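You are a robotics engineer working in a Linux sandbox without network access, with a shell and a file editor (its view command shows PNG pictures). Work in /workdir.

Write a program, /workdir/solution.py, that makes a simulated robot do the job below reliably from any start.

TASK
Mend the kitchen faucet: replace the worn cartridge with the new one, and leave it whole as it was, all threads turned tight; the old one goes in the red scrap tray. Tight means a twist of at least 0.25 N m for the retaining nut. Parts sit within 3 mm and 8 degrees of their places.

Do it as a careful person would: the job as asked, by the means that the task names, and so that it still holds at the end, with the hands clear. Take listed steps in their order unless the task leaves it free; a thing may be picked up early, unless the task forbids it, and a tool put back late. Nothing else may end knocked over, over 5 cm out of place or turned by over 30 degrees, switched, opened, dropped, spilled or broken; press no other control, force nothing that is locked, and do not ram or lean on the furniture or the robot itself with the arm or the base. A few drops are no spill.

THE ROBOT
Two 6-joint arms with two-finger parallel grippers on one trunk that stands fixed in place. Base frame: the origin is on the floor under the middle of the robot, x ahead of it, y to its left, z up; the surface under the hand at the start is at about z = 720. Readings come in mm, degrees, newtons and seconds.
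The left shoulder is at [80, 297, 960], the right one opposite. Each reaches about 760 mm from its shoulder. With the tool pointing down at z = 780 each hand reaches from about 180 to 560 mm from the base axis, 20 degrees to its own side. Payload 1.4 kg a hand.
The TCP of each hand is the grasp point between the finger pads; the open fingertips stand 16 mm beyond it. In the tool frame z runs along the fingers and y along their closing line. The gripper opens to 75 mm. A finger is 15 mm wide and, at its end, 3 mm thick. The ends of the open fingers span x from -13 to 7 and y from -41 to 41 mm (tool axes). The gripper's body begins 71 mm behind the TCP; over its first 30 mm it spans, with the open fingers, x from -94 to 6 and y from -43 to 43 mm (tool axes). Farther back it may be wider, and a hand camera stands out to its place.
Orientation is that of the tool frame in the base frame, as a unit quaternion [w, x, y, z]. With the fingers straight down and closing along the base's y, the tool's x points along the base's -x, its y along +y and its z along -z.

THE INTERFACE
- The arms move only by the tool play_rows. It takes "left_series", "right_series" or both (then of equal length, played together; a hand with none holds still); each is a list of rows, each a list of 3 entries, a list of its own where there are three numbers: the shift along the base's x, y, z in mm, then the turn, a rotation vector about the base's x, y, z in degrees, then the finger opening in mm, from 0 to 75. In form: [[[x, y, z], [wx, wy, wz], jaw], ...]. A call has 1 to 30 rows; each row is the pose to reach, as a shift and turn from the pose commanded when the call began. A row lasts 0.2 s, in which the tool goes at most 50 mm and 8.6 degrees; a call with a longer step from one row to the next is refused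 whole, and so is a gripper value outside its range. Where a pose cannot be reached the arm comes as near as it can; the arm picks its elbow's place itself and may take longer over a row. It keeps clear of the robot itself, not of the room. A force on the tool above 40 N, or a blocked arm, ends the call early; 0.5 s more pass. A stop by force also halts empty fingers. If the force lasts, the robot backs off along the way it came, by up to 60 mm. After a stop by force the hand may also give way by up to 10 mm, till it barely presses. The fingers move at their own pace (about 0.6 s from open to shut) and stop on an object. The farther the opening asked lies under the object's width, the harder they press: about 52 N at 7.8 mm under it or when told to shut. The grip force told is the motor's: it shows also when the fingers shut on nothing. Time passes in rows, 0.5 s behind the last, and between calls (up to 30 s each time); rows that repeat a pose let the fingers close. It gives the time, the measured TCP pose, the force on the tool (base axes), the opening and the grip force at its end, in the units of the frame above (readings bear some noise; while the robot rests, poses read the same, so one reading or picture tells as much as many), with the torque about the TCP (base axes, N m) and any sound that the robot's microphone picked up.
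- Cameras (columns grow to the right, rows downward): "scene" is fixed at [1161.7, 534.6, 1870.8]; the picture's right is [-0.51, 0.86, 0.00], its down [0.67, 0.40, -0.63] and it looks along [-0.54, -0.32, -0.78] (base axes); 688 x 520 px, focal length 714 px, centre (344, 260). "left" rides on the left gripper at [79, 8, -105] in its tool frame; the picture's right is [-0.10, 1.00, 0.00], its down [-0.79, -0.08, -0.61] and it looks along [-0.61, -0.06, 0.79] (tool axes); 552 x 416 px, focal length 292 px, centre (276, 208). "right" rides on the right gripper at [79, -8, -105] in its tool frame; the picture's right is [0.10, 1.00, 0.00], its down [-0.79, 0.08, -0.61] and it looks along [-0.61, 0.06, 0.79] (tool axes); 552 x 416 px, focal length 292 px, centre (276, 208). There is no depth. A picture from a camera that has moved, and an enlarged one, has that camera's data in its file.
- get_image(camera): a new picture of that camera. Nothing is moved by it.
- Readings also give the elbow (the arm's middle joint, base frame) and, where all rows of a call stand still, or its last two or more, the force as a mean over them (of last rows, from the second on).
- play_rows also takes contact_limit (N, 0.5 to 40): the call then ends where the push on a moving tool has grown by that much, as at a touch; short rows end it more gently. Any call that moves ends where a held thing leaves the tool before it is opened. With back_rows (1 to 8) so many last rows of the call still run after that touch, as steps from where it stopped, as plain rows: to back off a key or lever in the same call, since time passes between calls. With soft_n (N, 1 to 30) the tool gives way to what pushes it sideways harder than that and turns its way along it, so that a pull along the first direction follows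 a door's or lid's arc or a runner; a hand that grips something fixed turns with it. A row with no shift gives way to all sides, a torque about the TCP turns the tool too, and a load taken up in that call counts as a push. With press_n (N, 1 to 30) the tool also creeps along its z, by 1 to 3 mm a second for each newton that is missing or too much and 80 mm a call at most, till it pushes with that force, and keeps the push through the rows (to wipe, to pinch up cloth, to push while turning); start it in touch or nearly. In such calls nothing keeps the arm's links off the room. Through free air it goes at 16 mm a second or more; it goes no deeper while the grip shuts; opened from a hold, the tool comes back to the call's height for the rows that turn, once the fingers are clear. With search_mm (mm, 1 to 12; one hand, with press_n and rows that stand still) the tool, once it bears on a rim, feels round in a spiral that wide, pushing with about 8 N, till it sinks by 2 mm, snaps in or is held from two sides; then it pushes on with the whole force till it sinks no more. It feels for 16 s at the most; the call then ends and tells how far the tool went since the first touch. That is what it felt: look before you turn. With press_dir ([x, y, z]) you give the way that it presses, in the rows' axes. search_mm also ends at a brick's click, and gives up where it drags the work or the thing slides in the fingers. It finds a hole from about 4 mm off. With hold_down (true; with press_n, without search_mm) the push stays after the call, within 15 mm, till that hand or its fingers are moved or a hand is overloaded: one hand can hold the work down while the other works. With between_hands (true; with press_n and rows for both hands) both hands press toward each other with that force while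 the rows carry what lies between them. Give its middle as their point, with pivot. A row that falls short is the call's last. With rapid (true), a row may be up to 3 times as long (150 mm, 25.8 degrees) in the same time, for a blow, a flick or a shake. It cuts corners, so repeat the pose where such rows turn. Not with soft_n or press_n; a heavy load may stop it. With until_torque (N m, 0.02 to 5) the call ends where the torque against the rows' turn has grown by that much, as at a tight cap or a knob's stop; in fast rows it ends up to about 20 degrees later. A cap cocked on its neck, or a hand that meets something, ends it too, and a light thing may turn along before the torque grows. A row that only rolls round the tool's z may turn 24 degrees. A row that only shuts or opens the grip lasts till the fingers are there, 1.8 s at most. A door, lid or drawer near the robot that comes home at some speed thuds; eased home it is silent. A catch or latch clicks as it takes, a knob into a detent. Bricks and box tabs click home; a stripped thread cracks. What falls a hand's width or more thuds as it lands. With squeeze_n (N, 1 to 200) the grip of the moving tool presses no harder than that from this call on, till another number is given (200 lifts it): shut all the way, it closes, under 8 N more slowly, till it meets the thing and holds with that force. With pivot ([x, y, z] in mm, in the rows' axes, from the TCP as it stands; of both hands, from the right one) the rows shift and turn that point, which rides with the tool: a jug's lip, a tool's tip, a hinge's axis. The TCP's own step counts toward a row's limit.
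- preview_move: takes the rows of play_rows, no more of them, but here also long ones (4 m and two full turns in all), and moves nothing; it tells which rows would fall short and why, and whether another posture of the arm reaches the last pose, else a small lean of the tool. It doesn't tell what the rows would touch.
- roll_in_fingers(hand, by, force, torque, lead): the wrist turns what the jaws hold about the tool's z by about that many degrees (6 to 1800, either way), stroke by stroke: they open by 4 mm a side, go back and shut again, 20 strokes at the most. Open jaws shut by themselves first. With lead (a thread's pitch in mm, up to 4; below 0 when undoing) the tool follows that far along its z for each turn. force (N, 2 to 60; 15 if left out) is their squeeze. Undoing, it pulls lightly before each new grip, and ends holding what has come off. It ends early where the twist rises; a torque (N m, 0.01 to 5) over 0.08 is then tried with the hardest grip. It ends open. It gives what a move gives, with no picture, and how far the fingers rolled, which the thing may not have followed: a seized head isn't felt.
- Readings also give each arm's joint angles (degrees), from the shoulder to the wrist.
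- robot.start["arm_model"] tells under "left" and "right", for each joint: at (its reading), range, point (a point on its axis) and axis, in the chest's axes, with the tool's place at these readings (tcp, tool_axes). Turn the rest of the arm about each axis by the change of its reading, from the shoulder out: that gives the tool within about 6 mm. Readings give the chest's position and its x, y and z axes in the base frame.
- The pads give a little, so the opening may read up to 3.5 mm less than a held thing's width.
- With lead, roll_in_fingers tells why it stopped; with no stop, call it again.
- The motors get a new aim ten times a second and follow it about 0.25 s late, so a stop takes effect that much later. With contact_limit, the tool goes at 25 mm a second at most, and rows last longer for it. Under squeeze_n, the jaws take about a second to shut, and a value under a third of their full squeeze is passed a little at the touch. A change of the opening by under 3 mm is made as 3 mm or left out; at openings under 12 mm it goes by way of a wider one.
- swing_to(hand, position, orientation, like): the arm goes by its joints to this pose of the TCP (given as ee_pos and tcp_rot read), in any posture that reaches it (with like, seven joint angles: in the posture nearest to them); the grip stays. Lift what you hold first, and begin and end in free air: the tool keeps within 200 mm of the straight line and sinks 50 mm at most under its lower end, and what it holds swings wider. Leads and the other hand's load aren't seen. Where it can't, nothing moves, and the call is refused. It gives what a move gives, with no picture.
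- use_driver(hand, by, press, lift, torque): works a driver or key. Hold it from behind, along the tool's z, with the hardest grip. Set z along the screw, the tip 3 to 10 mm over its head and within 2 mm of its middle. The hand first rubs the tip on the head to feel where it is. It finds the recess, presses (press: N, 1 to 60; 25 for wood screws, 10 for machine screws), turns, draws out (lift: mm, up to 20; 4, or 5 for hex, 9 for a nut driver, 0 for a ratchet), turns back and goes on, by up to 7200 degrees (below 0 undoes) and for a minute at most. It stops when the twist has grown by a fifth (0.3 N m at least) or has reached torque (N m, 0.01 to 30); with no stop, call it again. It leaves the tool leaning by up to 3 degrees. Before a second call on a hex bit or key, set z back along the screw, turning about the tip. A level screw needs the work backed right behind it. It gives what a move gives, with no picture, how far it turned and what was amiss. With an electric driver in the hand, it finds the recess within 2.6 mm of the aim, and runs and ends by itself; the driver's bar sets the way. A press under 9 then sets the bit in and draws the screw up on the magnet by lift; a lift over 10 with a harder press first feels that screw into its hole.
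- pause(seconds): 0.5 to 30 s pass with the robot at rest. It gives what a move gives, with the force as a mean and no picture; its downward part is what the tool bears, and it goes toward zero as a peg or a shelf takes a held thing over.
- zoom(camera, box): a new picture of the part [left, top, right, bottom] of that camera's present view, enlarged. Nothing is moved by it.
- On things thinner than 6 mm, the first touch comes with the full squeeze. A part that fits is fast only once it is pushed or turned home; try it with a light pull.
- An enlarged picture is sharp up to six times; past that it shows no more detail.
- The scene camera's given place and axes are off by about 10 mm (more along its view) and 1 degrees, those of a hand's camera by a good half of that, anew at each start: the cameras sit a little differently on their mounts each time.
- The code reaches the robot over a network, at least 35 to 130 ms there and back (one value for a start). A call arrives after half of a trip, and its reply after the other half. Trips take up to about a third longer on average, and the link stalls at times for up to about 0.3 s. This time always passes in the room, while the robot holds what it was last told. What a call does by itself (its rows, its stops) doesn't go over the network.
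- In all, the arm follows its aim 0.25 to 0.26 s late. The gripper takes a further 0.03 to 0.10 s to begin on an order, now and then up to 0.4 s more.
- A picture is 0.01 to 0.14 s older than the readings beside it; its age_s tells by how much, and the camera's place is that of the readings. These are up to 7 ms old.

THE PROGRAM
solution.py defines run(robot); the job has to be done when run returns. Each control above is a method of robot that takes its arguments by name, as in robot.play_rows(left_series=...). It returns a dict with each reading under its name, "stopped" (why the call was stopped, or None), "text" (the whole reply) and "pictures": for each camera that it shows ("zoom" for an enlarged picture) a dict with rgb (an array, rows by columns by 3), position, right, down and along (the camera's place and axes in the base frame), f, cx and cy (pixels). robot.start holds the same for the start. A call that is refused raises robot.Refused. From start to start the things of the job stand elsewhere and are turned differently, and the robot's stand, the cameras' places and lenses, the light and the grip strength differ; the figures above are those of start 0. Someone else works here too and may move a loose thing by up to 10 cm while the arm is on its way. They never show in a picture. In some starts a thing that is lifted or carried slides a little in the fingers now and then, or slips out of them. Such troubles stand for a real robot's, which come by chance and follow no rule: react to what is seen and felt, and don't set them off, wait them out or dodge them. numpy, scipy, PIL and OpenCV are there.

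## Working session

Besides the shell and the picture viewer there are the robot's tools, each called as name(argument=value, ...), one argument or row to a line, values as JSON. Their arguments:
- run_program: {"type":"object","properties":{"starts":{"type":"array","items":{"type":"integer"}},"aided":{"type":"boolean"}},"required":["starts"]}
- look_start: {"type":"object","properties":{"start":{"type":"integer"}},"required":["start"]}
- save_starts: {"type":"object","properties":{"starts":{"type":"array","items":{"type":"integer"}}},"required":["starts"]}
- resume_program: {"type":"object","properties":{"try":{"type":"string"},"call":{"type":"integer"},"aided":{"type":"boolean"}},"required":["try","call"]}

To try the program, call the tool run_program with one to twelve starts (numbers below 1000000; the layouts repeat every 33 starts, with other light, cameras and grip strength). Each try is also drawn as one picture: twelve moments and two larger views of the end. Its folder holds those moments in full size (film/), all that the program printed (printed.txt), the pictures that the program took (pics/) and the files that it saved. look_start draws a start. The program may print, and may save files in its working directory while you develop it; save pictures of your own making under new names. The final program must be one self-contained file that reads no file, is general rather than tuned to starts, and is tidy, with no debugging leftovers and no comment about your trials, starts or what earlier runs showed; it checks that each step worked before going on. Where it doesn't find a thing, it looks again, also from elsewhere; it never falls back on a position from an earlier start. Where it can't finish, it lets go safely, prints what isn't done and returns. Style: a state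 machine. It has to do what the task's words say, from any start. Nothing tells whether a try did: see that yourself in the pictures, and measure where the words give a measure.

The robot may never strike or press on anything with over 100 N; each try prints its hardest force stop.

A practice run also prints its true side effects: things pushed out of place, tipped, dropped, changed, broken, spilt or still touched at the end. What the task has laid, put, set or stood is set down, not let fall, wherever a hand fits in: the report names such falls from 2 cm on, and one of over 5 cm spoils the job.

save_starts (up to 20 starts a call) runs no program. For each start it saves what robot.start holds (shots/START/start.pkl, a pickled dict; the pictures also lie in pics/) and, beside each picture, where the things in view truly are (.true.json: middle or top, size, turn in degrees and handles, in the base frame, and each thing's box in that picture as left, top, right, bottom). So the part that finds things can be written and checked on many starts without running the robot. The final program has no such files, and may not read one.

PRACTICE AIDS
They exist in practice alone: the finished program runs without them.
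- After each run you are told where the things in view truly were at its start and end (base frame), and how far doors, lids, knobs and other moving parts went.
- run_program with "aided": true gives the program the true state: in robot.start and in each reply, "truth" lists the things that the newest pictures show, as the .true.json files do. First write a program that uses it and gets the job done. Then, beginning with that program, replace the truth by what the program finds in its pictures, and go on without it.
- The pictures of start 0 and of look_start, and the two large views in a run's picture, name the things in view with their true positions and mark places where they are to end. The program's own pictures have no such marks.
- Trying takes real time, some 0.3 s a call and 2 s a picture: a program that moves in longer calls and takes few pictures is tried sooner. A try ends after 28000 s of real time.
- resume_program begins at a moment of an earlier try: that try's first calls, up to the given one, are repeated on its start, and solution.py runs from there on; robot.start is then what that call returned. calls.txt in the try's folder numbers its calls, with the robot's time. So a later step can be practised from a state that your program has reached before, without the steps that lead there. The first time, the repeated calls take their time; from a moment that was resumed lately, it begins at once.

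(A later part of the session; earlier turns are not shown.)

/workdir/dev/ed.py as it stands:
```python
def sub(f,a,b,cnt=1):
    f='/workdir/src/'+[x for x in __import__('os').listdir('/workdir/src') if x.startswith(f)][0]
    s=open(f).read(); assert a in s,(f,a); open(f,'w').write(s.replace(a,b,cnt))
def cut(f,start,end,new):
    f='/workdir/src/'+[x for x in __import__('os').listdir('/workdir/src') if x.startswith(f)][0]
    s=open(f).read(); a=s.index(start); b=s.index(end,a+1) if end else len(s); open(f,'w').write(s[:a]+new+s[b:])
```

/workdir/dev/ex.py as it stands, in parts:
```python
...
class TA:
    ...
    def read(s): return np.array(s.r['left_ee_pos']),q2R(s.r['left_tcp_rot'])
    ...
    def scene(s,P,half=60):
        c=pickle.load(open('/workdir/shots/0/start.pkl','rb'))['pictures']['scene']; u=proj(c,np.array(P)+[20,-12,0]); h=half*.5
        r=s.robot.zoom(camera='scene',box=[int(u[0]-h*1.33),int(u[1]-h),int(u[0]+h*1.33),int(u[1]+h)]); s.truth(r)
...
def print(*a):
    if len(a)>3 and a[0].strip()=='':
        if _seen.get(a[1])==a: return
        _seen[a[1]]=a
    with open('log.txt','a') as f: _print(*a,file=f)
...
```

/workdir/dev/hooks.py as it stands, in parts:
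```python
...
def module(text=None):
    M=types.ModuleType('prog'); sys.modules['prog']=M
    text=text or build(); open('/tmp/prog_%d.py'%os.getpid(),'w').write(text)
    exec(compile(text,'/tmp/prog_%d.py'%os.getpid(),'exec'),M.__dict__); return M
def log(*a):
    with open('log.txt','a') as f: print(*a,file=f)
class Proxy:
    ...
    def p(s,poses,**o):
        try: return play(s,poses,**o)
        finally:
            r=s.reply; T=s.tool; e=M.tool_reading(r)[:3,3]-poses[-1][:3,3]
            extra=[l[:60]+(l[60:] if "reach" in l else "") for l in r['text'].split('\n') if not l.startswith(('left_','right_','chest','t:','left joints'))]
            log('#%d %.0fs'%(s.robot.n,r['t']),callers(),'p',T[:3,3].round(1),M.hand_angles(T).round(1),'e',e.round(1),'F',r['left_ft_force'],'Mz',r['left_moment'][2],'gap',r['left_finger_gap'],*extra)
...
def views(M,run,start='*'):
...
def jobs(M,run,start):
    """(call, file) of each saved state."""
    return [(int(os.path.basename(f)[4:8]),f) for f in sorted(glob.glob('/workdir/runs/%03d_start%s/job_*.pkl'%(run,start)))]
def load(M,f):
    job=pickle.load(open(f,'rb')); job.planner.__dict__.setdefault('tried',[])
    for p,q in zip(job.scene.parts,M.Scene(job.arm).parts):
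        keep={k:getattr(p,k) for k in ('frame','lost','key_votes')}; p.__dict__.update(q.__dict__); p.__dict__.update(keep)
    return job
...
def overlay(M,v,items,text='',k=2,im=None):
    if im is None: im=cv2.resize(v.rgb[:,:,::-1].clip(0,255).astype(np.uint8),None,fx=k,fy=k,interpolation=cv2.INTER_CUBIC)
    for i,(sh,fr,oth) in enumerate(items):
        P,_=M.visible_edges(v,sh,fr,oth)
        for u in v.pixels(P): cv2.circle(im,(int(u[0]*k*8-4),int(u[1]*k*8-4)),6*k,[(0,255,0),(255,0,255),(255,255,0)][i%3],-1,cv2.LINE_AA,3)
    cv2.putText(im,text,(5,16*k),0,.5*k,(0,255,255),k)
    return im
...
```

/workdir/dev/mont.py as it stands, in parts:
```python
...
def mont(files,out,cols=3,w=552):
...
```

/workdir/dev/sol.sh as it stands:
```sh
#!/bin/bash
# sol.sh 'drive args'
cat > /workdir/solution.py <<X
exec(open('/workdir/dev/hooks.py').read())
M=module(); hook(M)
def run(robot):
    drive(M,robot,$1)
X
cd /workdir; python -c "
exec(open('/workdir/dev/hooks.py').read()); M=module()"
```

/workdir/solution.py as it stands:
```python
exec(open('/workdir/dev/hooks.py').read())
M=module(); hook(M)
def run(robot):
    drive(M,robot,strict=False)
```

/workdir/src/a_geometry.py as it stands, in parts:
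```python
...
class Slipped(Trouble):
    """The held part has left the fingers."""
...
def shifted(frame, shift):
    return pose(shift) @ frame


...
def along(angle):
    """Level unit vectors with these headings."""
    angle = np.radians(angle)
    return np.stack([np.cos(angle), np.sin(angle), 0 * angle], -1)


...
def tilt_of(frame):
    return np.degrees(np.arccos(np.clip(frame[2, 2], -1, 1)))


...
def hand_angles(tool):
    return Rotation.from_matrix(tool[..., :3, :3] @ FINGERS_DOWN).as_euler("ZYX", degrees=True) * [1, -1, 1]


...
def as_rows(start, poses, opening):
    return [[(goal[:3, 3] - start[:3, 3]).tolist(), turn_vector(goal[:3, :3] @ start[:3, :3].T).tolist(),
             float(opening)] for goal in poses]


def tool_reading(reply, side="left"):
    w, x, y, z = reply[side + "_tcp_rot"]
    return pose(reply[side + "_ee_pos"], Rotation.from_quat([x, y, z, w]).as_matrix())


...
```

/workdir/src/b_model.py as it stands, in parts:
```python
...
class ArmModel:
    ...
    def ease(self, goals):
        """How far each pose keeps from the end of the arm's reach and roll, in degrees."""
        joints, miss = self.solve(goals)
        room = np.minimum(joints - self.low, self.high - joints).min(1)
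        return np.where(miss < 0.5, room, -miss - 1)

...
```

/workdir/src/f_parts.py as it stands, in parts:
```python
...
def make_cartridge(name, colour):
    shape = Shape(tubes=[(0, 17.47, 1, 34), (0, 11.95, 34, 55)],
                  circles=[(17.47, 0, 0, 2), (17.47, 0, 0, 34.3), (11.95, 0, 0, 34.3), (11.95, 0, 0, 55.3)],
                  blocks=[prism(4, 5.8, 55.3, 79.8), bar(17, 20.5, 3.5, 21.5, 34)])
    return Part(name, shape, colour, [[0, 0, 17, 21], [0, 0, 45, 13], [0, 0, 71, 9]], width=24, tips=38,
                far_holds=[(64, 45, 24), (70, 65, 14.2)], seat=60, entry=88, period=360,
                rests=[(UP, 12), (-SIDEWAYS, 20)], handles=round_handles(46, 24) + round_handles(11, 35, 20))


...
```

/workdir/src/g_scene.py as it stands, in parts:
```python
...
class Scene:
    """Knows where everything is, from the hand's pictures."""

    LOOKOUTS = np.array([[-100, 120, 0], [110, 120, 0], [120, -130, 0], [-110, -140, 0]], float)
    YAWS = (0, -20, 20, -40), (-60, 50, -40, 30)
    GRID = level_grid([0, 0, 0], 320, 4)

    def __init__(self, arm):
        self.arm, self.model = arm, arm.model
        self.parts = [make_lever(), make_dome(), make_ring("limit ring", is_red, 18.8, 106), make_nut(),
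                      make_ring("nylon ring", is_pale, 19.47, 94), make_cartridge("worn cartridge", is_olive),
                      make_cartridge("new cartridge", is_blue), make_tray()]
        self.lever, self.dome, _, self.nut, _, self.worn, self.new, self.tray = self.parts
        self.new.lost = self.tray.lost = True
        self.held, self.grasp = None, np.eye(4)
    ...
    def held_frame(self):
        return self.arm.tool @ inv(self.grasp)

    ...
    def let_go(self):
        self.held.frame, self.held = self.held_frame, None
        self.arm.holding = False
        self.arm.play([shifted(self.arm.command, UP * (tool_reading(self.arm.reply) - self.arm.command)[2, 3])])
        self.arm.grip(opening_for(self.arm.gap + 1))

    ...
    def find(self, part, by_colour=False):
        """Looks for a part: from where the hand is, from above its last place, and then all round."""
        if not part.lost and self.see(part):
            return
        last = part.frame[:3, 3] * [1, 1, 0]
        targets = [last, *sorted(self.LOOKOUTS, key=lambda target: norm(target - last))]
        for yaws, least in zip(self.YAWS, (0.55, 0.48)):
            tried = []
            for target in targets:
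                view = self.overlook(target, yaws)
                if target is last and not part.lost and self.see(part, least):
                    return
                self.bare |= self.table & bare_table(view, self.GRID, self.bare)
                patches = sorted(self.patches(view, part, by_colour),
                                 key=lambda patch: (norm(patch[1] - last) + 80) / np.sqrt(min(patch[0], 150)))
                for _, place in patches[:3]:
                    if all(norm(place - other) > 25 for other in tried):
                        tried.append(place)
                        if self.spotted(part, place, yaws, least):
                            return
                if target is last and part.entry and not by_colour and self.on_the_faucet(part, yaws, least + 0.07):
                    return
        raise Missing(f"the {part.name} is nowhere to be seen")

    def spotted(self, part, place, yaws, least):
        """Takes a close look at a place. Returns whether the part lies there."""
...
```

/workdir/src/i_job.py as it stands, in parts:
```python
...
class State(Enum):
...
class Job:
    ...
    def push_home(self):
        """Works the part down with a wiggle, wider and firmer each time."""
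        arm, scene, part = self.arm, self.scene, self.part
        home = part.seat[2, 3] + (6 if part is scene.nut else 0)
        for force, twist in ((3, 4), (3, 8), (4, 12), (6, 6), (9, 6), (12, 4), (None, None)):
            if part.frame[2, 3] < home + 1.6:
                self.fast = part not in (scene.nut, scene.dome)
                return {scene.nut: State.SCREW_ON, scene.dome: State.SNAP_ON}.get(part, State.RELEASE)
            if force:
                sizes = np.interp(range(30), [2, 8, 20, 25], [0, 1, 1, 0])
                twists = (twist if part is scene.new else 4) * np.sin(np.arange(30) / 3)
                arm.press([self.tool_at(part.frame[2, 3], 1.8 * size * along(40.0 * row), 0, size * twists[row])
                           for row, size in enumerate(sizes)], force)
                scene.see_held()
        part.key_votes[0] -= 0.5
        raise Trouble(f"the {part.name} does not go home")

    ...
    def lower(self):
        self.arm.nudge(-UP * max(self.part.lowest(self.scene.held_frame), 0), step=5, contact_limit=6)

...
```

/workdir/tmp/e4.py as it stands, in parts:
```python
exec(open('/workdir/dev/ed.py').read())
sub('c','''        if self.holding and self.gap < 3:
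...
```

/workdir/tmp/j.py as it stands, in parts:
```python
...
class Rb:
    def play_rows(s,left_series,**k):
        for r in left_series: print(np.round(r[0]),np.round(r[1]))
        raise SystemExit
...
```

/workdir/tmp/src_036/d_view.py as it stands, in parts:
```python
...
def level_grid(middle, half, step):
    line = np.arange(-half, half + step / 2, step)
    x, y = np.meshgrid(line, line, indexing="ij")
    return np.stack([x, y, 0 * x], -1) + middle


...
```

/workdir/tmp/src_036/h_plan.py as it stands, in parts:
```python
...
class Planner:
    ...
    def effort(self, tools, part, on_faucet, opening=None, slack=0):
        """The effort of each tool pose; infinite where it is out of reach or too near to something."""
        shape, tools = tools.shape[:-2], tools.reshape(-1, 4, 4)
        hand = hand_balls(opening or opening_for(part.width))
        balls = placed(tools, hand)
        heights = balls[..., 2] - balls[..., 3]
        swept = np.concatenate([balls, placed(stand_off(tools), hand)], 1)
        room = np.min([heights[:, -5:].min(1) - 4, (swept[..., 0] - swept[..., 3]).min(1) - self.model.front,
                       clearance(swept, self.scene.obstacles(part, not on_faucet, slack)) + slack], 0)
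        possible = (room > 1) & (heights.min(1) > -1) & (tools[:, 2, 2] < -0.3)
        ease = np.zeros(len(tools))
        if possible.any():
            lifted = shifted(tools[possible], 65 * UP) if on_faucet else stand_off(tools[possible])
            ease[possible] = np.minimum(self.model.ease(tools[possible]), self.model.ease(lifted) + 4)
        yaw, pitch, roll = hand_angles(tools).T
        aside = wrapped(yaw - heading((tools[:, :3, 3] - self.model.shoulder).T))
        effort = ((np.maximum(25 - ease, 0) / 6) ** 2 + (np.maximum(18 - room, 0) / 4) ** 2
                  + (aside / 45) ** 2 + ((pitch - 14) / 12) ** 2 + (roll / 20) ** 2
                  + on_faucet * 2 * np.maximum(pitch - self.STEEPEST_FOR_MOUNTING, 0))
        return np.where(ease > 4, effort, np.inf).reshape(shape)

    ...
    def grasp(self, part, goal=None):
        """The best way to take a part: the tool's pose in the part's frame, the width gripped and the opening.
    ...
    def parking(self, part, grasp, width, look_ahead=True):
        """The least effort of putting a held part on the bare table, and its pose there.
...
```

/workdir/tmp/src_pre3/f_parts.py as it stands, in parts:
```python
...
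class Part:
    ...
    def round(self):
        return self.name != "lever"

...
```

```bash
cd /workdir && cat > tmp/e5.py <<'X'
exec(open('/workdir/dev/ed.py').read())
sub('f',"far_holds=[(64, 45, 24), (70, 65, 14.2)], seat=60, entry=88, period=360,","far_holds=[(64, 45, 24), (70, 65, 14.2), (75, 73, 14.2)], seat=60, entry=88, period=360,")
sub('h',"(tools[:, 2, 2] < -0.3)","(tools[:, 2, 2] < -0.25)")
sub('h',"np.where(ease > 4, effort, np.inf)","np.where(ease > 4 - slack, effort, np.inf)")
sub('i',"(6 if part is scene.nut else 0)","(8.5 if part is scene.nut else 0)")
sub('g','''        for yaws, least in zip(self.YAWS, (0.55, 0.48)):''','''        for yaws, least in zip(self.YAWS, self.LEAST_SCORES):''')
sub('g','''                        if self.spotted(part, place, yaws, least):''','''                        if self.spotted(part, place, yaws, least if norm(place - last) > 40 else self.LEAST_SCORES[1]):''')
sub('g','''    GRID = level_grid([0, 0, 0], 320, 4)
''','''    LEAST_SCORES = 0.55, 0.48
    GRID = level_grid([0, 0, 0], 320, 4)
''')
X
python tmp/e5.py; awk 'length>120' src/*.py; python - <<'X'
exec(open('/workdir/dev/hooks.py').read())
M=module()
j=load(M,[f for k,f in jobs(M,40,56) if k==266][1]); S=j.scene; P=j.planner; p=S.new
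for d in (0,4,8,12,16):
    q=p.frame.copy(); p.frame=M.shifted(q,d*M.along(-25.)); P.tried=[]
    try:
        g,w,o=P.grasp(p,p.seat); T=p.frame@g; S.held=p; S.grasp=g
        e,goal=P.parking(p,g,14); S.held=None
        print(d,M.hand_angles(T),w,o,S.model.ease(T[None]),e,goal[:3,3],M.tilt_of(goal))
    except M.Trouble as e: print(d,e)
    p.frame=q
X
grep -l DROP runs/*/log.txt | tr '\n' ' '; grep -h "RECOVERED\|FAILED" runs/*/printed.txt | awk '{print $1}' | sort | uniq -c; grep "FAILED" runs/*/printed.txt
```

```text
0 [-24.77  73.81  -0.75] 14.2 34.2 [13.69] 51.695926635177976 [ 128.   -112.      1.68] 11.999999934467692
4 [-24.77  73.81  -0.75] 14.2 34.2 [9.34] 51.695926635177976 [ 128.   -112.      1.68] 11.999999934467692
8 [-24.77  73.81  -0.75] 14.2 24.2 [3.83] 51.695926635177976 [ 128.   -112.      1.68] 11.999999934467692
12 [53.56 39.58  1.48] 24.0 34.0 [-100.13] 9.376626237470363 [128.  80.  -2.] 0.0
16 [53.56 39.58  1.48] 24.0 34.0 [-102.39] 9.376626237470363 [128.  80.  -2.] 0.0
runs/032_start0/log.txt runs/032_start1/log.txt runs/032_start7/log.txt runs/032_start8/log.txt       9 FAILED
     18 RECOVERED
runs/032_start0/printed.txt:  FAILED dome calls 67 136 the hand cannot get at the dome
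runs/032_start0/printed.txt:  FAILED nut calls 231 259 a place is out of reach
runs/032_start1/printed.txt:  FAILED lever calls 49 374 the lever is nowhere to be seen
runs/032_start1/printed.txt:  FAILED dome calls 384 720 the dome is nowhere to be seen
runs/032_start7/printed.txt:  FAILED limit ring calls 87 424 the limit ring is nowhere to be seen
runs/032_start7/printed.txt:  FAILED worn cartridge calls 556 615 a place is out of reach
runs/032_start8/printed.txt:  FAILED dome calls 183 283 the hand cannot get at the dome
runs/032_start8/printed.txt:  FAILED limit ring calls 296 650 the limit ring is nowhere to be seen
runs/032_start8/printed.txt:  FAILED nut calls 723 1287 the nut is not where it was
```

```bash
cd /workdir && python - <<'X'
exec(open('/workdir/dev/ed.py').read())
sub('h',"ease = np.zeros(len(tools))","ease = np.full(len(tools), -np.inf)")
X
cat >> dev/hooks.py <<'X'

def loser(M,share=1.0,seed=0):
    """Practice only: lets each part go once, at a random row of one of its carries; skips steps that then fail."""
    st=types.SimpleNamespace(job=None,plan=None,mark={},rng=None)
    travel=M.Arm.travel; as_rows=M.as_rows
    def tr(arm,goal,height):
        job=st.job; p=job and job.scene.held
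        if not p or st.plan.get(p.name) is not job.purpose: return travel(arm,goal,height)
        del st.plan[p.name]
        def rows(start,poses,opening):
            R=as_rows(start,poses,opening); k=int(st.rng.integers(0,max(len(R)-3,1)))
            for r in R[k:]: r[2]=min(arm.gap+12,75.)
            del poses[k+3:]; M.as_rows=as_rows
            return R[:k+3]
        play=M.Arm.play
        def once(a,poses,**o):
            M.Arm.play=play; poses=list(poses[:30]); R=rows(a.command,poses,a.opening)
            a.reply=a.robot.play_rows(left_series=R); a.command=M.tool_reading(a.reply); a.holding=False
            st.mark[p.name]=a.robot.n; log('!! DROP',p.name,job.scene.held_frame[:3,3].round())
            raise M.Slipped('let go for practice')
        M.Arm.play=once
        try: travel(arm,goal,height)
        finally: M.Arm.play=play
    M.Arm.travel=tr
    def each(job):
        S,a,p=job.scene,job.arm,job.part; st.job=job
        if st.plan is None or job.state is M.State.CALIBRATE:
            st.rng=np.random.default_rng(int(abs(a.reply['right_joint angles'][0])*1000+job.robot.start['pictures']['left']['rgb'].sum())%100000+seed)
            st.plan={q.name:(M.State.SCRAP if q is S.worn else M.State.MOUNT if q is S.new or st.rng.random()<.5 else M.State.PUT_ASIDE) for q in S.parts[:7] if st.rng.random()<share}
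        if job.state is M.State.NEXT_STEP and p and p.name in st.mark: print('  RECOVERED',p.name,job.purpose.name,'calls',st.mark.pop(p.name),job.robot.n)
        if job.state is M.State.GIVE_UP and p and p.name in st.mark:
            print('  FAILED',p.name,job.purpose.name,'calls',st.mark.pop(p.name),job.robot.n,job.troubles[-1])
            if S.held:
                with M.suppress(M.Trouble): job.lower()
                with M.suppress(M.Trouble): S.let_go()
            job.steps=[s for s in job.steps if s[0] is not p]; job.state=M.State.NEXT_STEP
            if p.on_faucet or p is S.new: job.steps=[]
    return each
X
bash dev/sol.sh "each=loser(M,0.7)"
```

```text
(no output)
```

run_program(
  starts=[99,100,101,102,103,104,105,106,107,108],
)

```text
start 99: the program ran to its end; ended at 1476 s after 786 calls; force stops 0; side effects: fc washer on the floor; picture: runs/042_start99/film.png
truly, at the start (base frame, mm): new cartridge middle [425.0, 233.0, 760.0], turned 15.0 degrees; dome cover middle [480.0, 120.0, 817.0], turned 180.0 degrees; lever handle middle [480.0, 156.0, 857.0], turned 180.0 degrees; red scrap tray top [330.0, -30.0, 724.0], turned 177.0 degrees; scrap tray middle [330.0, -30.0, 737.0], turned 177.0 degrees; faucet leaflet middle [632.0, -142.0, 853.0], turned 173.0 degrees; short edge trim middle [707.0, 125.0, 740.0], turned -90.0 degrees
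truly, at the end (base frame, mm): 
TROUBLE at 70 lever let go for practice
  RECOVERED lever PUT_ASIDE calls 70 82
TROUBLE at 95 dome let go for practice
  RECOVERED dome PUT_ASIDE calls 95 107
TROUBLE at 122 limit ring let go for practice
  RECOVERED limit ring PUT_ASIDE calls 122 134
TROUBLE at 208 nut let go for practice
TROUBLE at 334 nut the nut is nowhere to be seen
  FAILED nut PUT_ASIDE calls 208 606 the nut is nowhere to be seen
TROUBLE at 609 nylon ring the nylon ring is not where it was
TROUBLE at 784 nylon ring the nylon ring is nowhere to be seen
Stopped, because the nylon ring is nowhere to be seen. Not done:
- take the nylon ring off
- put the worn cartridge in the scrap tray
- mount the new cartridge
- mount the nylon ring
- mount the limit ring
- mount the dome
- mount the lever

start 100: the program ran to its end; ended at 1168 s after 671 calls; force stops 0; side effects: none; picture: runs/042_start100/film.png
truly, at the start (base frame, mm): new cartridge middle [424.0, -4.0, 760.0], turned -120.0 degrees; dome cover middle [430.0, 120.0, 817.0], turned 180.0 degrees; lever handle middle [430.0, 156.0, 857.0], turned 180.0 degrees; red scrap tray top [280.0, -30.0, 724.0], turned 177.0 degrees; scrap tray middle [280.0, -30.0, 737.0], turned 177.0 degrees; faucet leaflet middle [572.0, -237.0, 853.0], turned -174.0 degrees; short edge trim middle [657.0, 125.0, 740.0], turned -90.0 degrees
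truly, at the end (base frame, mm): new cartridge middle [430.0, 106.0, 848.0], turned -173.0 degrees; nylon ring middle [366.0, 247.0, 724.0], turned -159.0 degrees; retaining nut middle [585.0, -61.0, 732.0], turned 117.0 degrees; limit ring middle [576.0, 169.0, 724.0], turned -159.0 degrees; dome cover middle [530.0, 230.0, 742.0], turned -161.0 degrees; lever handle middle [304.0, 210.0, 730.0], turned 179.0 degrees; worn cartridge middle [281.0, -29.0, 764.0], turned 149.0 degrees; red scrap tray top [280.0, -30.0, 724.0], turned 177.0 degrees; scrap tray middle [280.0, -30.0, 737.0], turned 177.0 degrees; short edge trim middle [657.0, 125.0, 740.0], turned -90.0 degrees; faucet leaflet middle [572.0, -237.0, 853.0], turned -174.0 degrees; long edge trim middle [709.0, 125.0, 740.0], turned -90.0 degrees
TROUBLE at 204 nut let go for practice
  RECOVERED nut PUT_ASIDE calls 204 282
TROUBLE at 325 worn cartridge let go for practice
  RECOVERED worn cartridge SCRAP calls 325 362
TROUBLE at 374 new cartridge let go for practice
TROUBLE at 471 new cartridge the new cartridge is nowhere to be seen
  FAILED new cartridge MOUNT calls 374 668 the new cartridge is nowhere to be seen
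The faucet is mended, and the worn cartridge is in the scrap tray.

start 101: the program ran to its end; ended at 1202 s after 683 calls; force stops 0; side effects: none; picture: runs/042_start101/film.png
truly, at the start (base frame, mm): new cartridge middle [654.0, 59.0, 760.0], turned -60.0 degrees; dome cover middle [530.0, 170.0, 817.0], turned 180.0 degrees; lever handle middle [530.0, 206.0, 857.0], turned -180.0 degrees; red scrap tray top [380.0, 20.0, 724.0], turned 177.0 degrees; scrap tray middle [380.0, 20.0, 737.0], turned 177.0 degrees; faucet leaflet middle [627.0, -189.0, 853.0], turned 176.0 degrees
truly, at the end (base frame, mm): new cartridge middle [530.0, 172.0, 820.0], turned 178.0 degrees; limit ring middle [530.0, 170.0, 830.0], turned 177.0 degrees; dome cover middle [530.0, 170.0, 817.0], turned -174.0 degrees; lever handle middle [655.0, -50.0, 734.0], turned -3.0 degrees; worn cartridge middle [382.0, 21.0, 764.0], turned 80.0 degrees; red scrap tray top [380.0, 20.0, 724.0], turned 177.0 degrees; scrap tray middle [380.0, 20.0, 737.0], turned 177.0 degrees; short edge trim middle [757.0, 175.0, 740.0], turned -90.0 degrees; long edge trim middle [809.0, 175.0, 740.0], turned -90.0 degrees; faucet leaflet middle [627.0, -190.0, 853.0], turned 176.0 degrees
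TROUBLE at 71 lever let go for practice
TROUBLE at 82 lever the hand cannot get at the lever
  FAILED lever PUT_ASIDE calls 71 106 the hand cannot get at the lever
TROUBLE at 144 limit ring let go for practice
  RECOVERED limit ring PUT_ASIDE calls 144 156
TROUBLE at 227 nut a part slipped out of the fingers
TROUBLE at 283 worn cartridge let go for practice
  RECOVERED worn cartridge SCRAP calls 283 333
TROUBLE at 346 new cartridge let go for practice
  RECOVERED new cartridge MOUNT calls 346 415
TROUBLE at 456 nut let go for practice
  RECOVERED nut MOUNT calls 456 555
TROUBLE at 561 limit ring the limit ring is not where it was
TROUBLE at 617 dome let go for practice
  RECOVERED dome MOUNT calls 617 680
The faucet is mended, and the worn cartridge is in the scrap tray.

start 102: the program ran to its end; ended at 1230 s after 718 calls; force stops 0; side effects: none; picture: runs/042_start102/film.png
truly, at the start (base frame, mm): new cartridge middle [698.0, 76.0, 760.0], turned -36.0 degrees; dome cover middle [530.0, 220.0, 817.0], turned 180.0 degrees; lever handle middle [530.0, 256.0, 857.0], turned -180.0 degrees; red scrap tray top [380.0, 70.0, 724.0], turned 177.0 degrees; scrap tray middle [380.0, 70.0, 737.0], turned 177.0 degrees; faucet leaflet middle [662.0, -116.0, 853.0], turned -178.0 degrees
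truly, at the end (base frame, mm): new cartridge middle [530.0, 221.0, 820.0], turned 178.0 degrees; dome cover middle [530.0, 220.0, 817.0], turned -171.0 degrees; lever handle middle [423.0, 355.0, 730.0], turned 114.0 degrees; worn cartridge middle [378.0, 74.0, 764.0], turned 130.0 degrees; red scrap tray top [380.0, 70.0, 724.0], turned 177.0 degrees; scrap tray middle [380.0, 70.0, 737.0], turned 177.0 degrees
TROUBLE at 70 lever let go for practice
TROUBLE at 85 lever the lever is not where it was
  RECOVERED lever PUT_ASIDE calls 70 156
TROUBLE at 300 nylon ring let go for practice
  RECOVERED nylon ring PUT_ASIDE calls 300 312
TROUBLE at 355 new cartridge let go for practice
TROUBLE at 383 new cartridge something is in the place meant for the new cartridge
  RECOVERED new cartridge MOUNT calls 355 429
TROUBLE at 473 nut let go for practice
  RECOVERED nut MOUNT calls 473 572
TROUBLE at 584 limit ring let go for practice
  RECOVERED limit ring MOUNT calls 584 624
TROUBLE at 636 dome let go for practice
  RECOVERED dome MOUNT calls 636 683
TROUBLE at 683 lever the hand cannot get at the lever
Stopped, because the hand cannot get at the lever. Not done:
- mount the lever

start 103: the program ran to its end; ended at 2735 s after 1305 calls; force stops 2, the hardest at 40 N; side effects: fc nut on the floor; fc dome on the floor; fc handle on the floor; fc worn was dropped, not set down; fc dome was dropped, not set down; fc handle was dropped, not set down; picture: runs/042_start103/film.png
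truly, at the start (base frame, mm): new cartridge middle [471.0, -42.0, 760.0], turned 8.0 degrees; dome cover middle [430.0, 120.0, 817.0], turned 180.0 degrees; lever handle middle [430.0, 156.0, 857.0], turned 180.0 degrees; red scrap tray top [280.0, -30.0, 724.0], turned 177.0 degrees; scrap tray middle [280.0, -30.0, 737.0], turned 177.0 degrees; faucet leaflet middle [543.0, -231.0, 853.0], turned -176.0 degrees; short edge trim middle [657.0, 125.0, 740.0], turned -90.0 degrees; long edge trim middle [709.0, 125.0, 740.0], turned -90.0 degrees
truly, at the end (base frame, mm): new cartridge middle [431.0, 121.0, 820.0], turned 178.0 degrees; nylon ring middle [430.0, 120.0, 818.0], turned 179.0 degrees; limit ring middle [431.0, 119.0, 827.0], turned -177.0 degrees; worn cartridge middle [277.0, -38.0, 764.0], turned -117.0 degrees; red scrap tray top [284.0, -34.0, 724.0], turned 174.0 degrees; scrap tray middle [284.0, -34.0, 737.0], turned 174.0 degrees; short edge trim middle [657.0, 125.0, 740.0], turned -90.0 degrees; long edge trim middle [709.0, 125.0, 740.0], turned -90.0 degrees; faucet leaflet middle [560.0, -256.0, 853.0], turned -170.0 degrees
TROUBLE at 72 lever let go for practice
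TROUBLE at 149 lever the lever is nowhere to be seen
  FAILED lever PUT_ASIDE calls 72 326 the lever is nowhere to be seen
TROUBLE at 340 dome a part slipped out of the fingers
TROUBLE at 421 limit ring let go for practice
  RECOVERED limit ring PUT_ASIDE calls 421 433
TROUBLE at 507 nut let go for practice
TROUBLE at 608 nut the nut is nowhere to be seen
  FAILED nut PUT_ASIDE calls 507 815 the nut is nowhere to be seen
TROUBLE at 857 worn cartridge let go for practice
  RECOVERED worn cartridge SCRAP calls 857 959
TROUBLE at 973 new cartridge let go for practice
TROUBLE at 1032 new cartridge a part slipped out of the fingers
  RECOVERED new cartridge MOUNT calls 973 1073
TROUBLE at 1146 dome let go for practice
TROUBLE at 1168 dome the dome is not where it was
TROUBLE at 1244 dome the hand met something on its way
TROUBLE at 1256 dome the dome is not where it was
TROUBLE at 1278 dome the hand met something on its way
TROUBLE at 1290 dome the dome is not where it was
  FAILED dome MOUNT calls 1146 1302 the dome is not where it was
The faucet is mended, and the worn cartridge is in the scrap tray.

start 104: the program ran to its end; ended at 2386 s after 1227 calls; force stops 0; side effects: fc worn was dropped, not set down; fc cartridge was dropped, not set down; fc nut was dropped, not set down; fc handle was dropped, not set down; picture: runs/042_start104/film.png
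truly, at the start (base frame, mm): new cartridge middle [512.0, 29.0, 760.0], turned 135.0 degrees; dome cover middle [430.0, 120.0, 817.0], turned 180.0 degrees; lever handle middle [430.0, 156.0, 857.0], turned 180.0 degrees; red scrap tray top [280.0, -30.0, 724.0], turned 177.0 degrees; scrap tray middle [280.0, -30.0, 737.0], turned 177.0 degrees; short edge trim middle [657.0, 125.0, 740.0], turned -90.0 degrees; faucet leaflet middle [596.0, -275.0, 853.0], turned 167.0 degrees
truly, at the end (base frame, mm): new cartridge middle [430.0, 121.0, 820.0], turned -179.0 degrees; limit ring middle [430.0, 120.0, 830.0], turned 157.0 degrees; dome cover middle [430.0, 120.0, 817.0], turned 178.0 degrees; lever handle middle [522.0, 264.0, 733.0], turned 101.0 degrees; worn cartridge middle [311.0, -58.0, 755.0], turned 177.0 degrees; red scrap tray top [280.0, -31.0, 724.0], turned 176.0 degrees; scrap tray middle [280.0, -31.0, 737.0], turned 176.0 degrees; short edge trim middle [657.0, 125.0, 740.0], turned -90.0 degrees; long edge trim middle [709.0, 125.0, 740.0], turned -90.0 degrees
TROUBLE at 71 lever let go for practice
TROUBLE at 366 lever the lever does not stay where it belongs
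  FAILED lever PUT_ASIDE calls 71 390 the lever does not stay where it belongs
TROUBLE at 426 limit ring let go for practice
  RECOVERED limit ring PUT_ASIDE calls 426 438
TROUBLE at 539 nylon ring let go for practice
  RECOVERED nylon ring PUT_ASIDE calls 539 582
TROUBLE at 600 worn cartridge let go for practice
TROUBLE at 752 worn cartridge the worn cartridge is nowhere to be seen
TROUBLE at 843 worn cartridge the hand cannot get at the worn cartridge
  RECOVERED worn cartridge SCRAP calls 600 846
TROUBLE at 859 new cartridge let go for practice
  RECOVERED new cartridge MOUNT calls 859 1023
TROUBLE at 1065 nut let go for practice
  RECOVERED nut MOUNT calls 1065 1163
The faucet is mended, and the worn cartridge is in the scrap tray.

start 105: the program ran to its end; ended at 2189 s after 1309 calls; force stops 0; side effects: fc dome on the floor; fc handle was dropped, not set down; fc dome was dropped, not set down; picture: runs/042_start105/film.png
truly, at the start (base frame, mm): new cartridge middle [669.0, 116.0, 760.0], turned -84.0 degrees; dome cover middle [530.0, 220.0, 817.0], turned 180.0 degrees; lever handle middle [530.0, 256.0, 857.0], turned 180.0 degrees; red scrap tray top [380.0, 70.0, 724.0], turned 177.0 degrees; scrap tray middle [380.0, 70.0, 737.0], turned 177.0 degrees; faucet leaflet middle [669.0, -116.0, 853.0], turned 175.0 degrees
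truly, at the end (base frame, mm): new cartridge middle [669.0, 116.0, 760.0], turned -84.0 degrees; nylon ring middle [531.0, 220.0, 818.0], turned 177.0 degrees; retaining nut middle [467.0, 364.0, 732.0], turned -95.0 degrees; limit ring middle [419.0, 300.0, 724.0], turned 156.0 degrees; lever handle middle [351.0, 308.0, 730.0], turned 169.0 degrees; worn cartridge middle [531.0, 221.0, 820.0], turned 178.0 degrees; red scrap tray top [380.0, 70.0, 724.0], turned 177.0 degrees; scrap tray middle [380.0, 70.0, 737.0], turned 177.0 degrees; short edge trim middle [757.0, 225.0, 740.0], turned -90.0 degrees; long edge trim middle [809.0, 225.0, 740.0], turned -90.0 degrees; faucet leaflet middle [669.0, -116.0, 853.0], turned 175.0 degrees; tee spacer middle [865.0, 215.0, 745.0], turned 180.0 degrees; corner block middle [893.0, 145.0, 740.0], turned -90.0 degrees
TROUBLE at 71 lever let go for practice
  RECOVERED lever PUT_ASIDE calls 71 83
TROUBLE at 96 dome let go for practice
TROUBLE at 212 dome the dome is nowhere to be seen
  FAILED dome PUT_ASIDE calls 96 429 the dome is nowhere to be seen
TROUBLE at 444 limit ring let go for practice
  RECOVERED limit ring PUT_ASIDE calls 444 492
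TROUBLE at 589 nylon ring let go for practice
TROUBLE at 600 nylon ring the hand cannot get at the nylon ring
  FAILED nylon ring PUT_ASIDE calls 589 624 the hand cannot get at the nylon ring
TROUBLE at 648 worn cartridge the fingers have not got the worn cartridge
TROUBLE at 850 worn cartridge the worn cartridge is not where it was
TROUBLE at 950 worn cartridge the fingers have not got the worn cartridge
TROUBLE at 957 worn cartridge the worn cartridge is not where it was
TROUBLE at 1065 worn cartridge the fingers have not got the worn cartridge
TROUBLE at 1167 worn cartridge the worn cartridge is not where it was
TROUBLE at 1189 worn cartridge the fingers have not got the worn cartridge
TROUBLE at 1307 worn cartridge the worn cartridge is not where it was
Stopped, because the worn cartridge is not where it was. Not done:
- put the worn cartridge in the scrap tray
- mount the new cartridge
- mount the nut
- mount the limit ring
- mount the lever

start 106: the program ran to its end; ended at 2066 s after 1037 calls; force stops 0; side effects: none; picture: runs/042_start106/film.png
truly, at the start (base frame, mm): new cartridge middle [641.0, 63.0, 760.0], turned -28.0 degrees; dome cover middle [530.0, 170.0, 817.0], turned 180.0 degrees; lever handle middle [530.0, 206.0, 857.0], turned 180.0 degrees; red scrap tray top [380.0, 20.0, 724.0], turned 177.0 degrees; scrap tray middle [380.0, 20.0, 737.0], turned 177.0 degrees; faucet leaflet middle [525.0, -170.0, 853.0], turned 177.0 degrees
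truly, at the end (base frame, mm): dome cover middle [530.0, 170.0, 817.0], turned -180.0 degrees; lever handle middle [530.0, 206.0, 857.0], turned 180.0 degrees; worn cartridge middle [377.0, 22.0, 764.0], turned 149.0 degrees; red scrap tray top [380.0, 20.0, 724.0], turned 177.0 degrees; scrap tray middle [380.0, 20.0, 737.0], turned 177.0 degrees; short edge trim middle [757.0, 175.0, 740.0], turned -90.0 degrees; faucet leaflet middle [525.0, -170.0, 853.0], turned 177.0 degrees; long edge trim middle [809.0, 175.0, 740.0], turned -90.0 degrees
TROUBLE at 214 nut let go for practice
TROUBLE at 323 nut the nut is not where it was
  RECOVERED nut PUT_ASIDE calls 214 371
TROUBLE at 413 worn cartridge let go for practice
  RECOVERED worn cartridge SCRAP calls 413 450
TROUBLE at 487 new cartridge a part slipped out of the fingers
TROUBLE at 542 nylon ring let go for practice
  RECOVERED nylon ring MOUNT calls 542 583
TROUBLE at 751 lever let go for practice
TROUBLE at 774 lever a part slipped out of the fingers
  RECOVERED lever MOUNT calls 751 1034
The faucet is mended, and the worn cartridge is in the scrap tray.

start 107: the program ran to its end; ended at 1049 s after 591 calls; force stops 0; side effects: none; picture: runs/042_start107/film.png
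truly, at the start (base frame, mm): new cartridge middle [491.0, -35.0, 760.0], turned 146.0 degrees; dome cover middle [530.0, 120.0, 817.0], turned 180.0 degrees; lever handle middle [530.0, 156.0, 857.0], turned -180.0 degrees; red scrap tray top [380.0, -30.0, 724.0], turned 177.0 degrees; scrap tray middle [380.0, -30.0, 737.0], turned 177.0 degrees; faucet leaflet middle [560.0, -206.0, 853.0], turned -179.0 degrees
truly, at the end (base frame, mm): dome cover middle [530.0, 120.0, 817.0], turned 174.0 degrees; lever handle middle [532.0, 156.0, 857.0], turned 176.0 degrees; worn cartridge middle [384.0, -32.0, 764.0], turned 140.0 degrees; red scrap tray top [380.0, -30.0, 724.0], turned 177.0 degrees; scrap tray middle [380.0, -30.0, 737.0], turned 177.0 degrees; short edge trim middle [757.0, 125.0, 740.0], turned -90.0 degrees; faucet leaflet middle [560.0, -206.0, 853.0], turned -179.0 degrees; long edge trim middle [809.0, 125.0, 740.0], turned -90.0 degrees
TROUBLE at 71 lever let go for practice
  RECOVERED lever PUT_ASIDE calls 71 83
TROUBLE at 97 dome let go for practice
  RECOVERED dome PUT_ASIDE calls 97 109
TROUBLE at 251 nylon ring let go for practice
  RECOVERED nylon ring PUT_ASIDE calls 251 295
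The faucet is mended, and the worn cartridge is in the scrap tray.

start 108: the program ran to its end; ended at 1762 s after 959 calls; force stops 0; side effects: none; picture: runs/042_start108/film.png
truly, at the start (base frame, mm): new cartridge middle [510.0, -19.0, 760.0], turned -135.0 degrees; dome cover middle [430.0, 120.0, 817.0], turned 180.0 degrees; lever handle middle [430.0, 156.0, 857.0], turned 180.0 degrees; red scrap tray top [280.0, -30.0, 724.0], turned 177.0 degrees; scrap tray middle [280.0, -30.0, 737.0], turned 177.0 degrees; faucet leaflet middle [589.0, -223.0, 853.0], turned -173.0 degrees; short edge trim middle [657.0, 125.0, 740.0], turned -90.0 degrees
truly, at the end (base frame, mm): new cartridge middle [430.0, 122.0, 820.0], turned 179.0 degrees; limit ring middle [430.0, 121.0, 830.0], turned 176.0 degrees; dome cover middle [430.0, 120.0, 817.0], turned -179.0 degrees; lever handle middle [520.0, 232.0, 733.0], turned -78.0 degrees; worn cartridge middle [280.0, -27.0, 764.0], turned 148.0 degrees; red scrap tray top [280.0, -30.0, 724.0], turned 177.0 degrees; scrap tray middle [280.0, -30.0, 737.0], turned 177.0 degrees; short edge trim middle [657.0, 125.0, 740.0], turned -90.0 degrees; faucet leaflet middle [589.0, -225.0, 853.0], turned -172.0 degrees; long edge trim middle [709.0, 125.0, 740.0], turned -90.0 degrees
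TROUBLE at 71 lever let go for practice
TROUBLE at 369 lever the lever does not stay where it belongs
  FAILED lever PUT_ASIDE calls 71 393 the lever does not stay where it belongs
TROUBLE at 515 nut let go for practice
TROUBLE at 543 nut the fingers met something on their way to the nut
  RECOVERED nut PUT_ASIDE calls 515 620
TROUBLE at 663 worn cartridge let go for practice
  RECOVERED worn cartridge SCRAP calls 663 699
TROUBLE at 746 nylon ring let go for practice
  RECOVERED nylon ring MOUNT calls 746 787
TROUBLE at 887 limit ring let go for practice
  RECOVERED limit ring MOUNT calls 887 924
The faucet is mended, and the worn cartridge is in the scrap tray.
```

```bash
cd /workdir; for s in 99 100 101 102 103 104 105 106 107 108; do echo "S$s"; grep -E "DROP|left the tool" runs/042_start$s/log.txt | cut -c1-90; done
```

```text
S99
!! DROP lever [-158.   32.   51.]
!! DROP dome [ 65. 128.  47.]
!! DROP limit ring [-109.  161.  101.]
!! DROP nut [  1.  80. 152.]
S100
!! DROP nut [ 16. 128. 152.]
!! DROP worn cartridge [-150. -155.   56.]
!! DROP new cartridge [  1.  -2. 104.]
S101
!! DROP lever [  -1. -206.  151.]
!! DROP limit ring [-14. 127.  48.]
#227 412s advance/put_aside p [ 62.2 128.1  61.3] [-10.   19.2   0.7] e [ 0.4 -0.4 -2.4] F
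!! DROP worn cartridge [-46. -43. 114.]
!! DROP new cartridge [ 109. -118.  108.]
!! DROP nut [ 49.  78. 150.]
!! DROP dome [-78.  87. 155.]
S102
!! DROP lever [  17. -190.   53.]
!! DROP nylon ring [-158.   47.   45.]
!! DROP new cartridge [ 158. -141.  108.]
!! DROP nut [  1.   2. 152.]
!! DROP limit ring [ -30. -159.  149.]
!! DROP dome [  2.  63. 154.]
S103
!! DROP lever [-130.   66.  132.]
#340 847s advance/put_aside p [ 97.  111.6  79.1] [-9.7 12.4  0.1] e [ 0.5 -0.5  0.2] F [0
!! DROP limit ring [-96.  94.  47.]
!! DROP nut [-70. 126. 153.]
!! DROP worn cartridge [-152. -154.   87.]
!! DROP new cartridge [  2.  -9. 112.]
#1032 2249s advance/mount p [ 124.4 -140.   166.6] [-21.1  32.3  -0.5] e [ 123.6 -148.2   
!! DROP dome [ 11.  10. 154.]
S104
!! DROP lever [ -15. -193.  134.]
!! DROP limit ring [ -31. -191.   75.]
!! DROP nylon ring [ 99.  34. 154.]
!! DROP worn cartridge [-151. -155.   87.]
!! DROP new cartridge [ -1.  -1. 112.]
!! DROP nut [ -7.  57. 154.]
S105
!! DROP lever [-130.   50.  133.]
!! DROP dome [-76.  90. 151.]
!! DROP limit ring [-38.  49. 151.]
!! DROP nylon ring [-20. -89. 154.]
S106
!! DROP nut [ 54. 112. 154.]
!! DROP worn cartridge [-151. -152.   60.]
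#487 929s advance/mount p [-157.7   29.5  171.4] [53.2 12.2  0.1] e [-155.3   28.8   13.7]
!! DROP nylon ring [ 26.  57. 150.]
!! DROP lever [  -2. -196.  161.]
#774 1441s advance/mount p [  -0.2 -147.3  175. ] [-47.7  27.7 -11. ] e [   0.8 -150.     
#902 1773s put_aside/set_down p [-117.8  109.5   38. ] [ -8.3  -9.6 -60.8] e [2.  2.3 3.8]
#928 1836s advance/put_aside p [-153.    38.2  127.8] [-3.5 40.  -1. ] e [-209.7 -108.9   
S107
!! DROP lever [-144.   33.   78.]
!! DROP dome [-63. 127. 103.]
!! DROP nylon ring [-163.  159.   44.]
S108
!! DROP lever [ -13. -159.  158.]
!! DROP nut [ 67.  22. 154.]
!! DROP worn cartridge [-151. -154.   60.]
!! DROP nylon ring [ 33.  11. 151.]
!! DROP limit ring [ -23. -119.  152.]
```

View /workdir/runs/042_start99/film.png

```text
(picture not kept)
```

```bash
cd /workdir && cat > tmp/p10.py <<'X'
exec(open('/workdir/dev/hooks.py').read())
M=module()
ims=[]
for s,lo,hi,who in [(99,208,260,'on_the'),(100,374,420,'on_the'),(101,71,90,'identify'),(102,683,690,'see'),(103,1146,1180,'see'),(105,589,610,'see'),(104,71,100,'identify'),(108,71,100,'identify')]:
    V=[v for v in views(M,42,s) if lo<v.n<hi and who in v.who]
    v=V[0]
    if who=='on_the':
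        v=[w for w in views(M,42,s) if w.n>v.n][0]
    ims.append(overlay(M,v,[],'%d #%d %s'%(s,v.n,v.who),k=1))
mont(ims,'/workdir/tmp/m.png',4,480)
X
python tmp/p10.py
```

```text
(no output)
```

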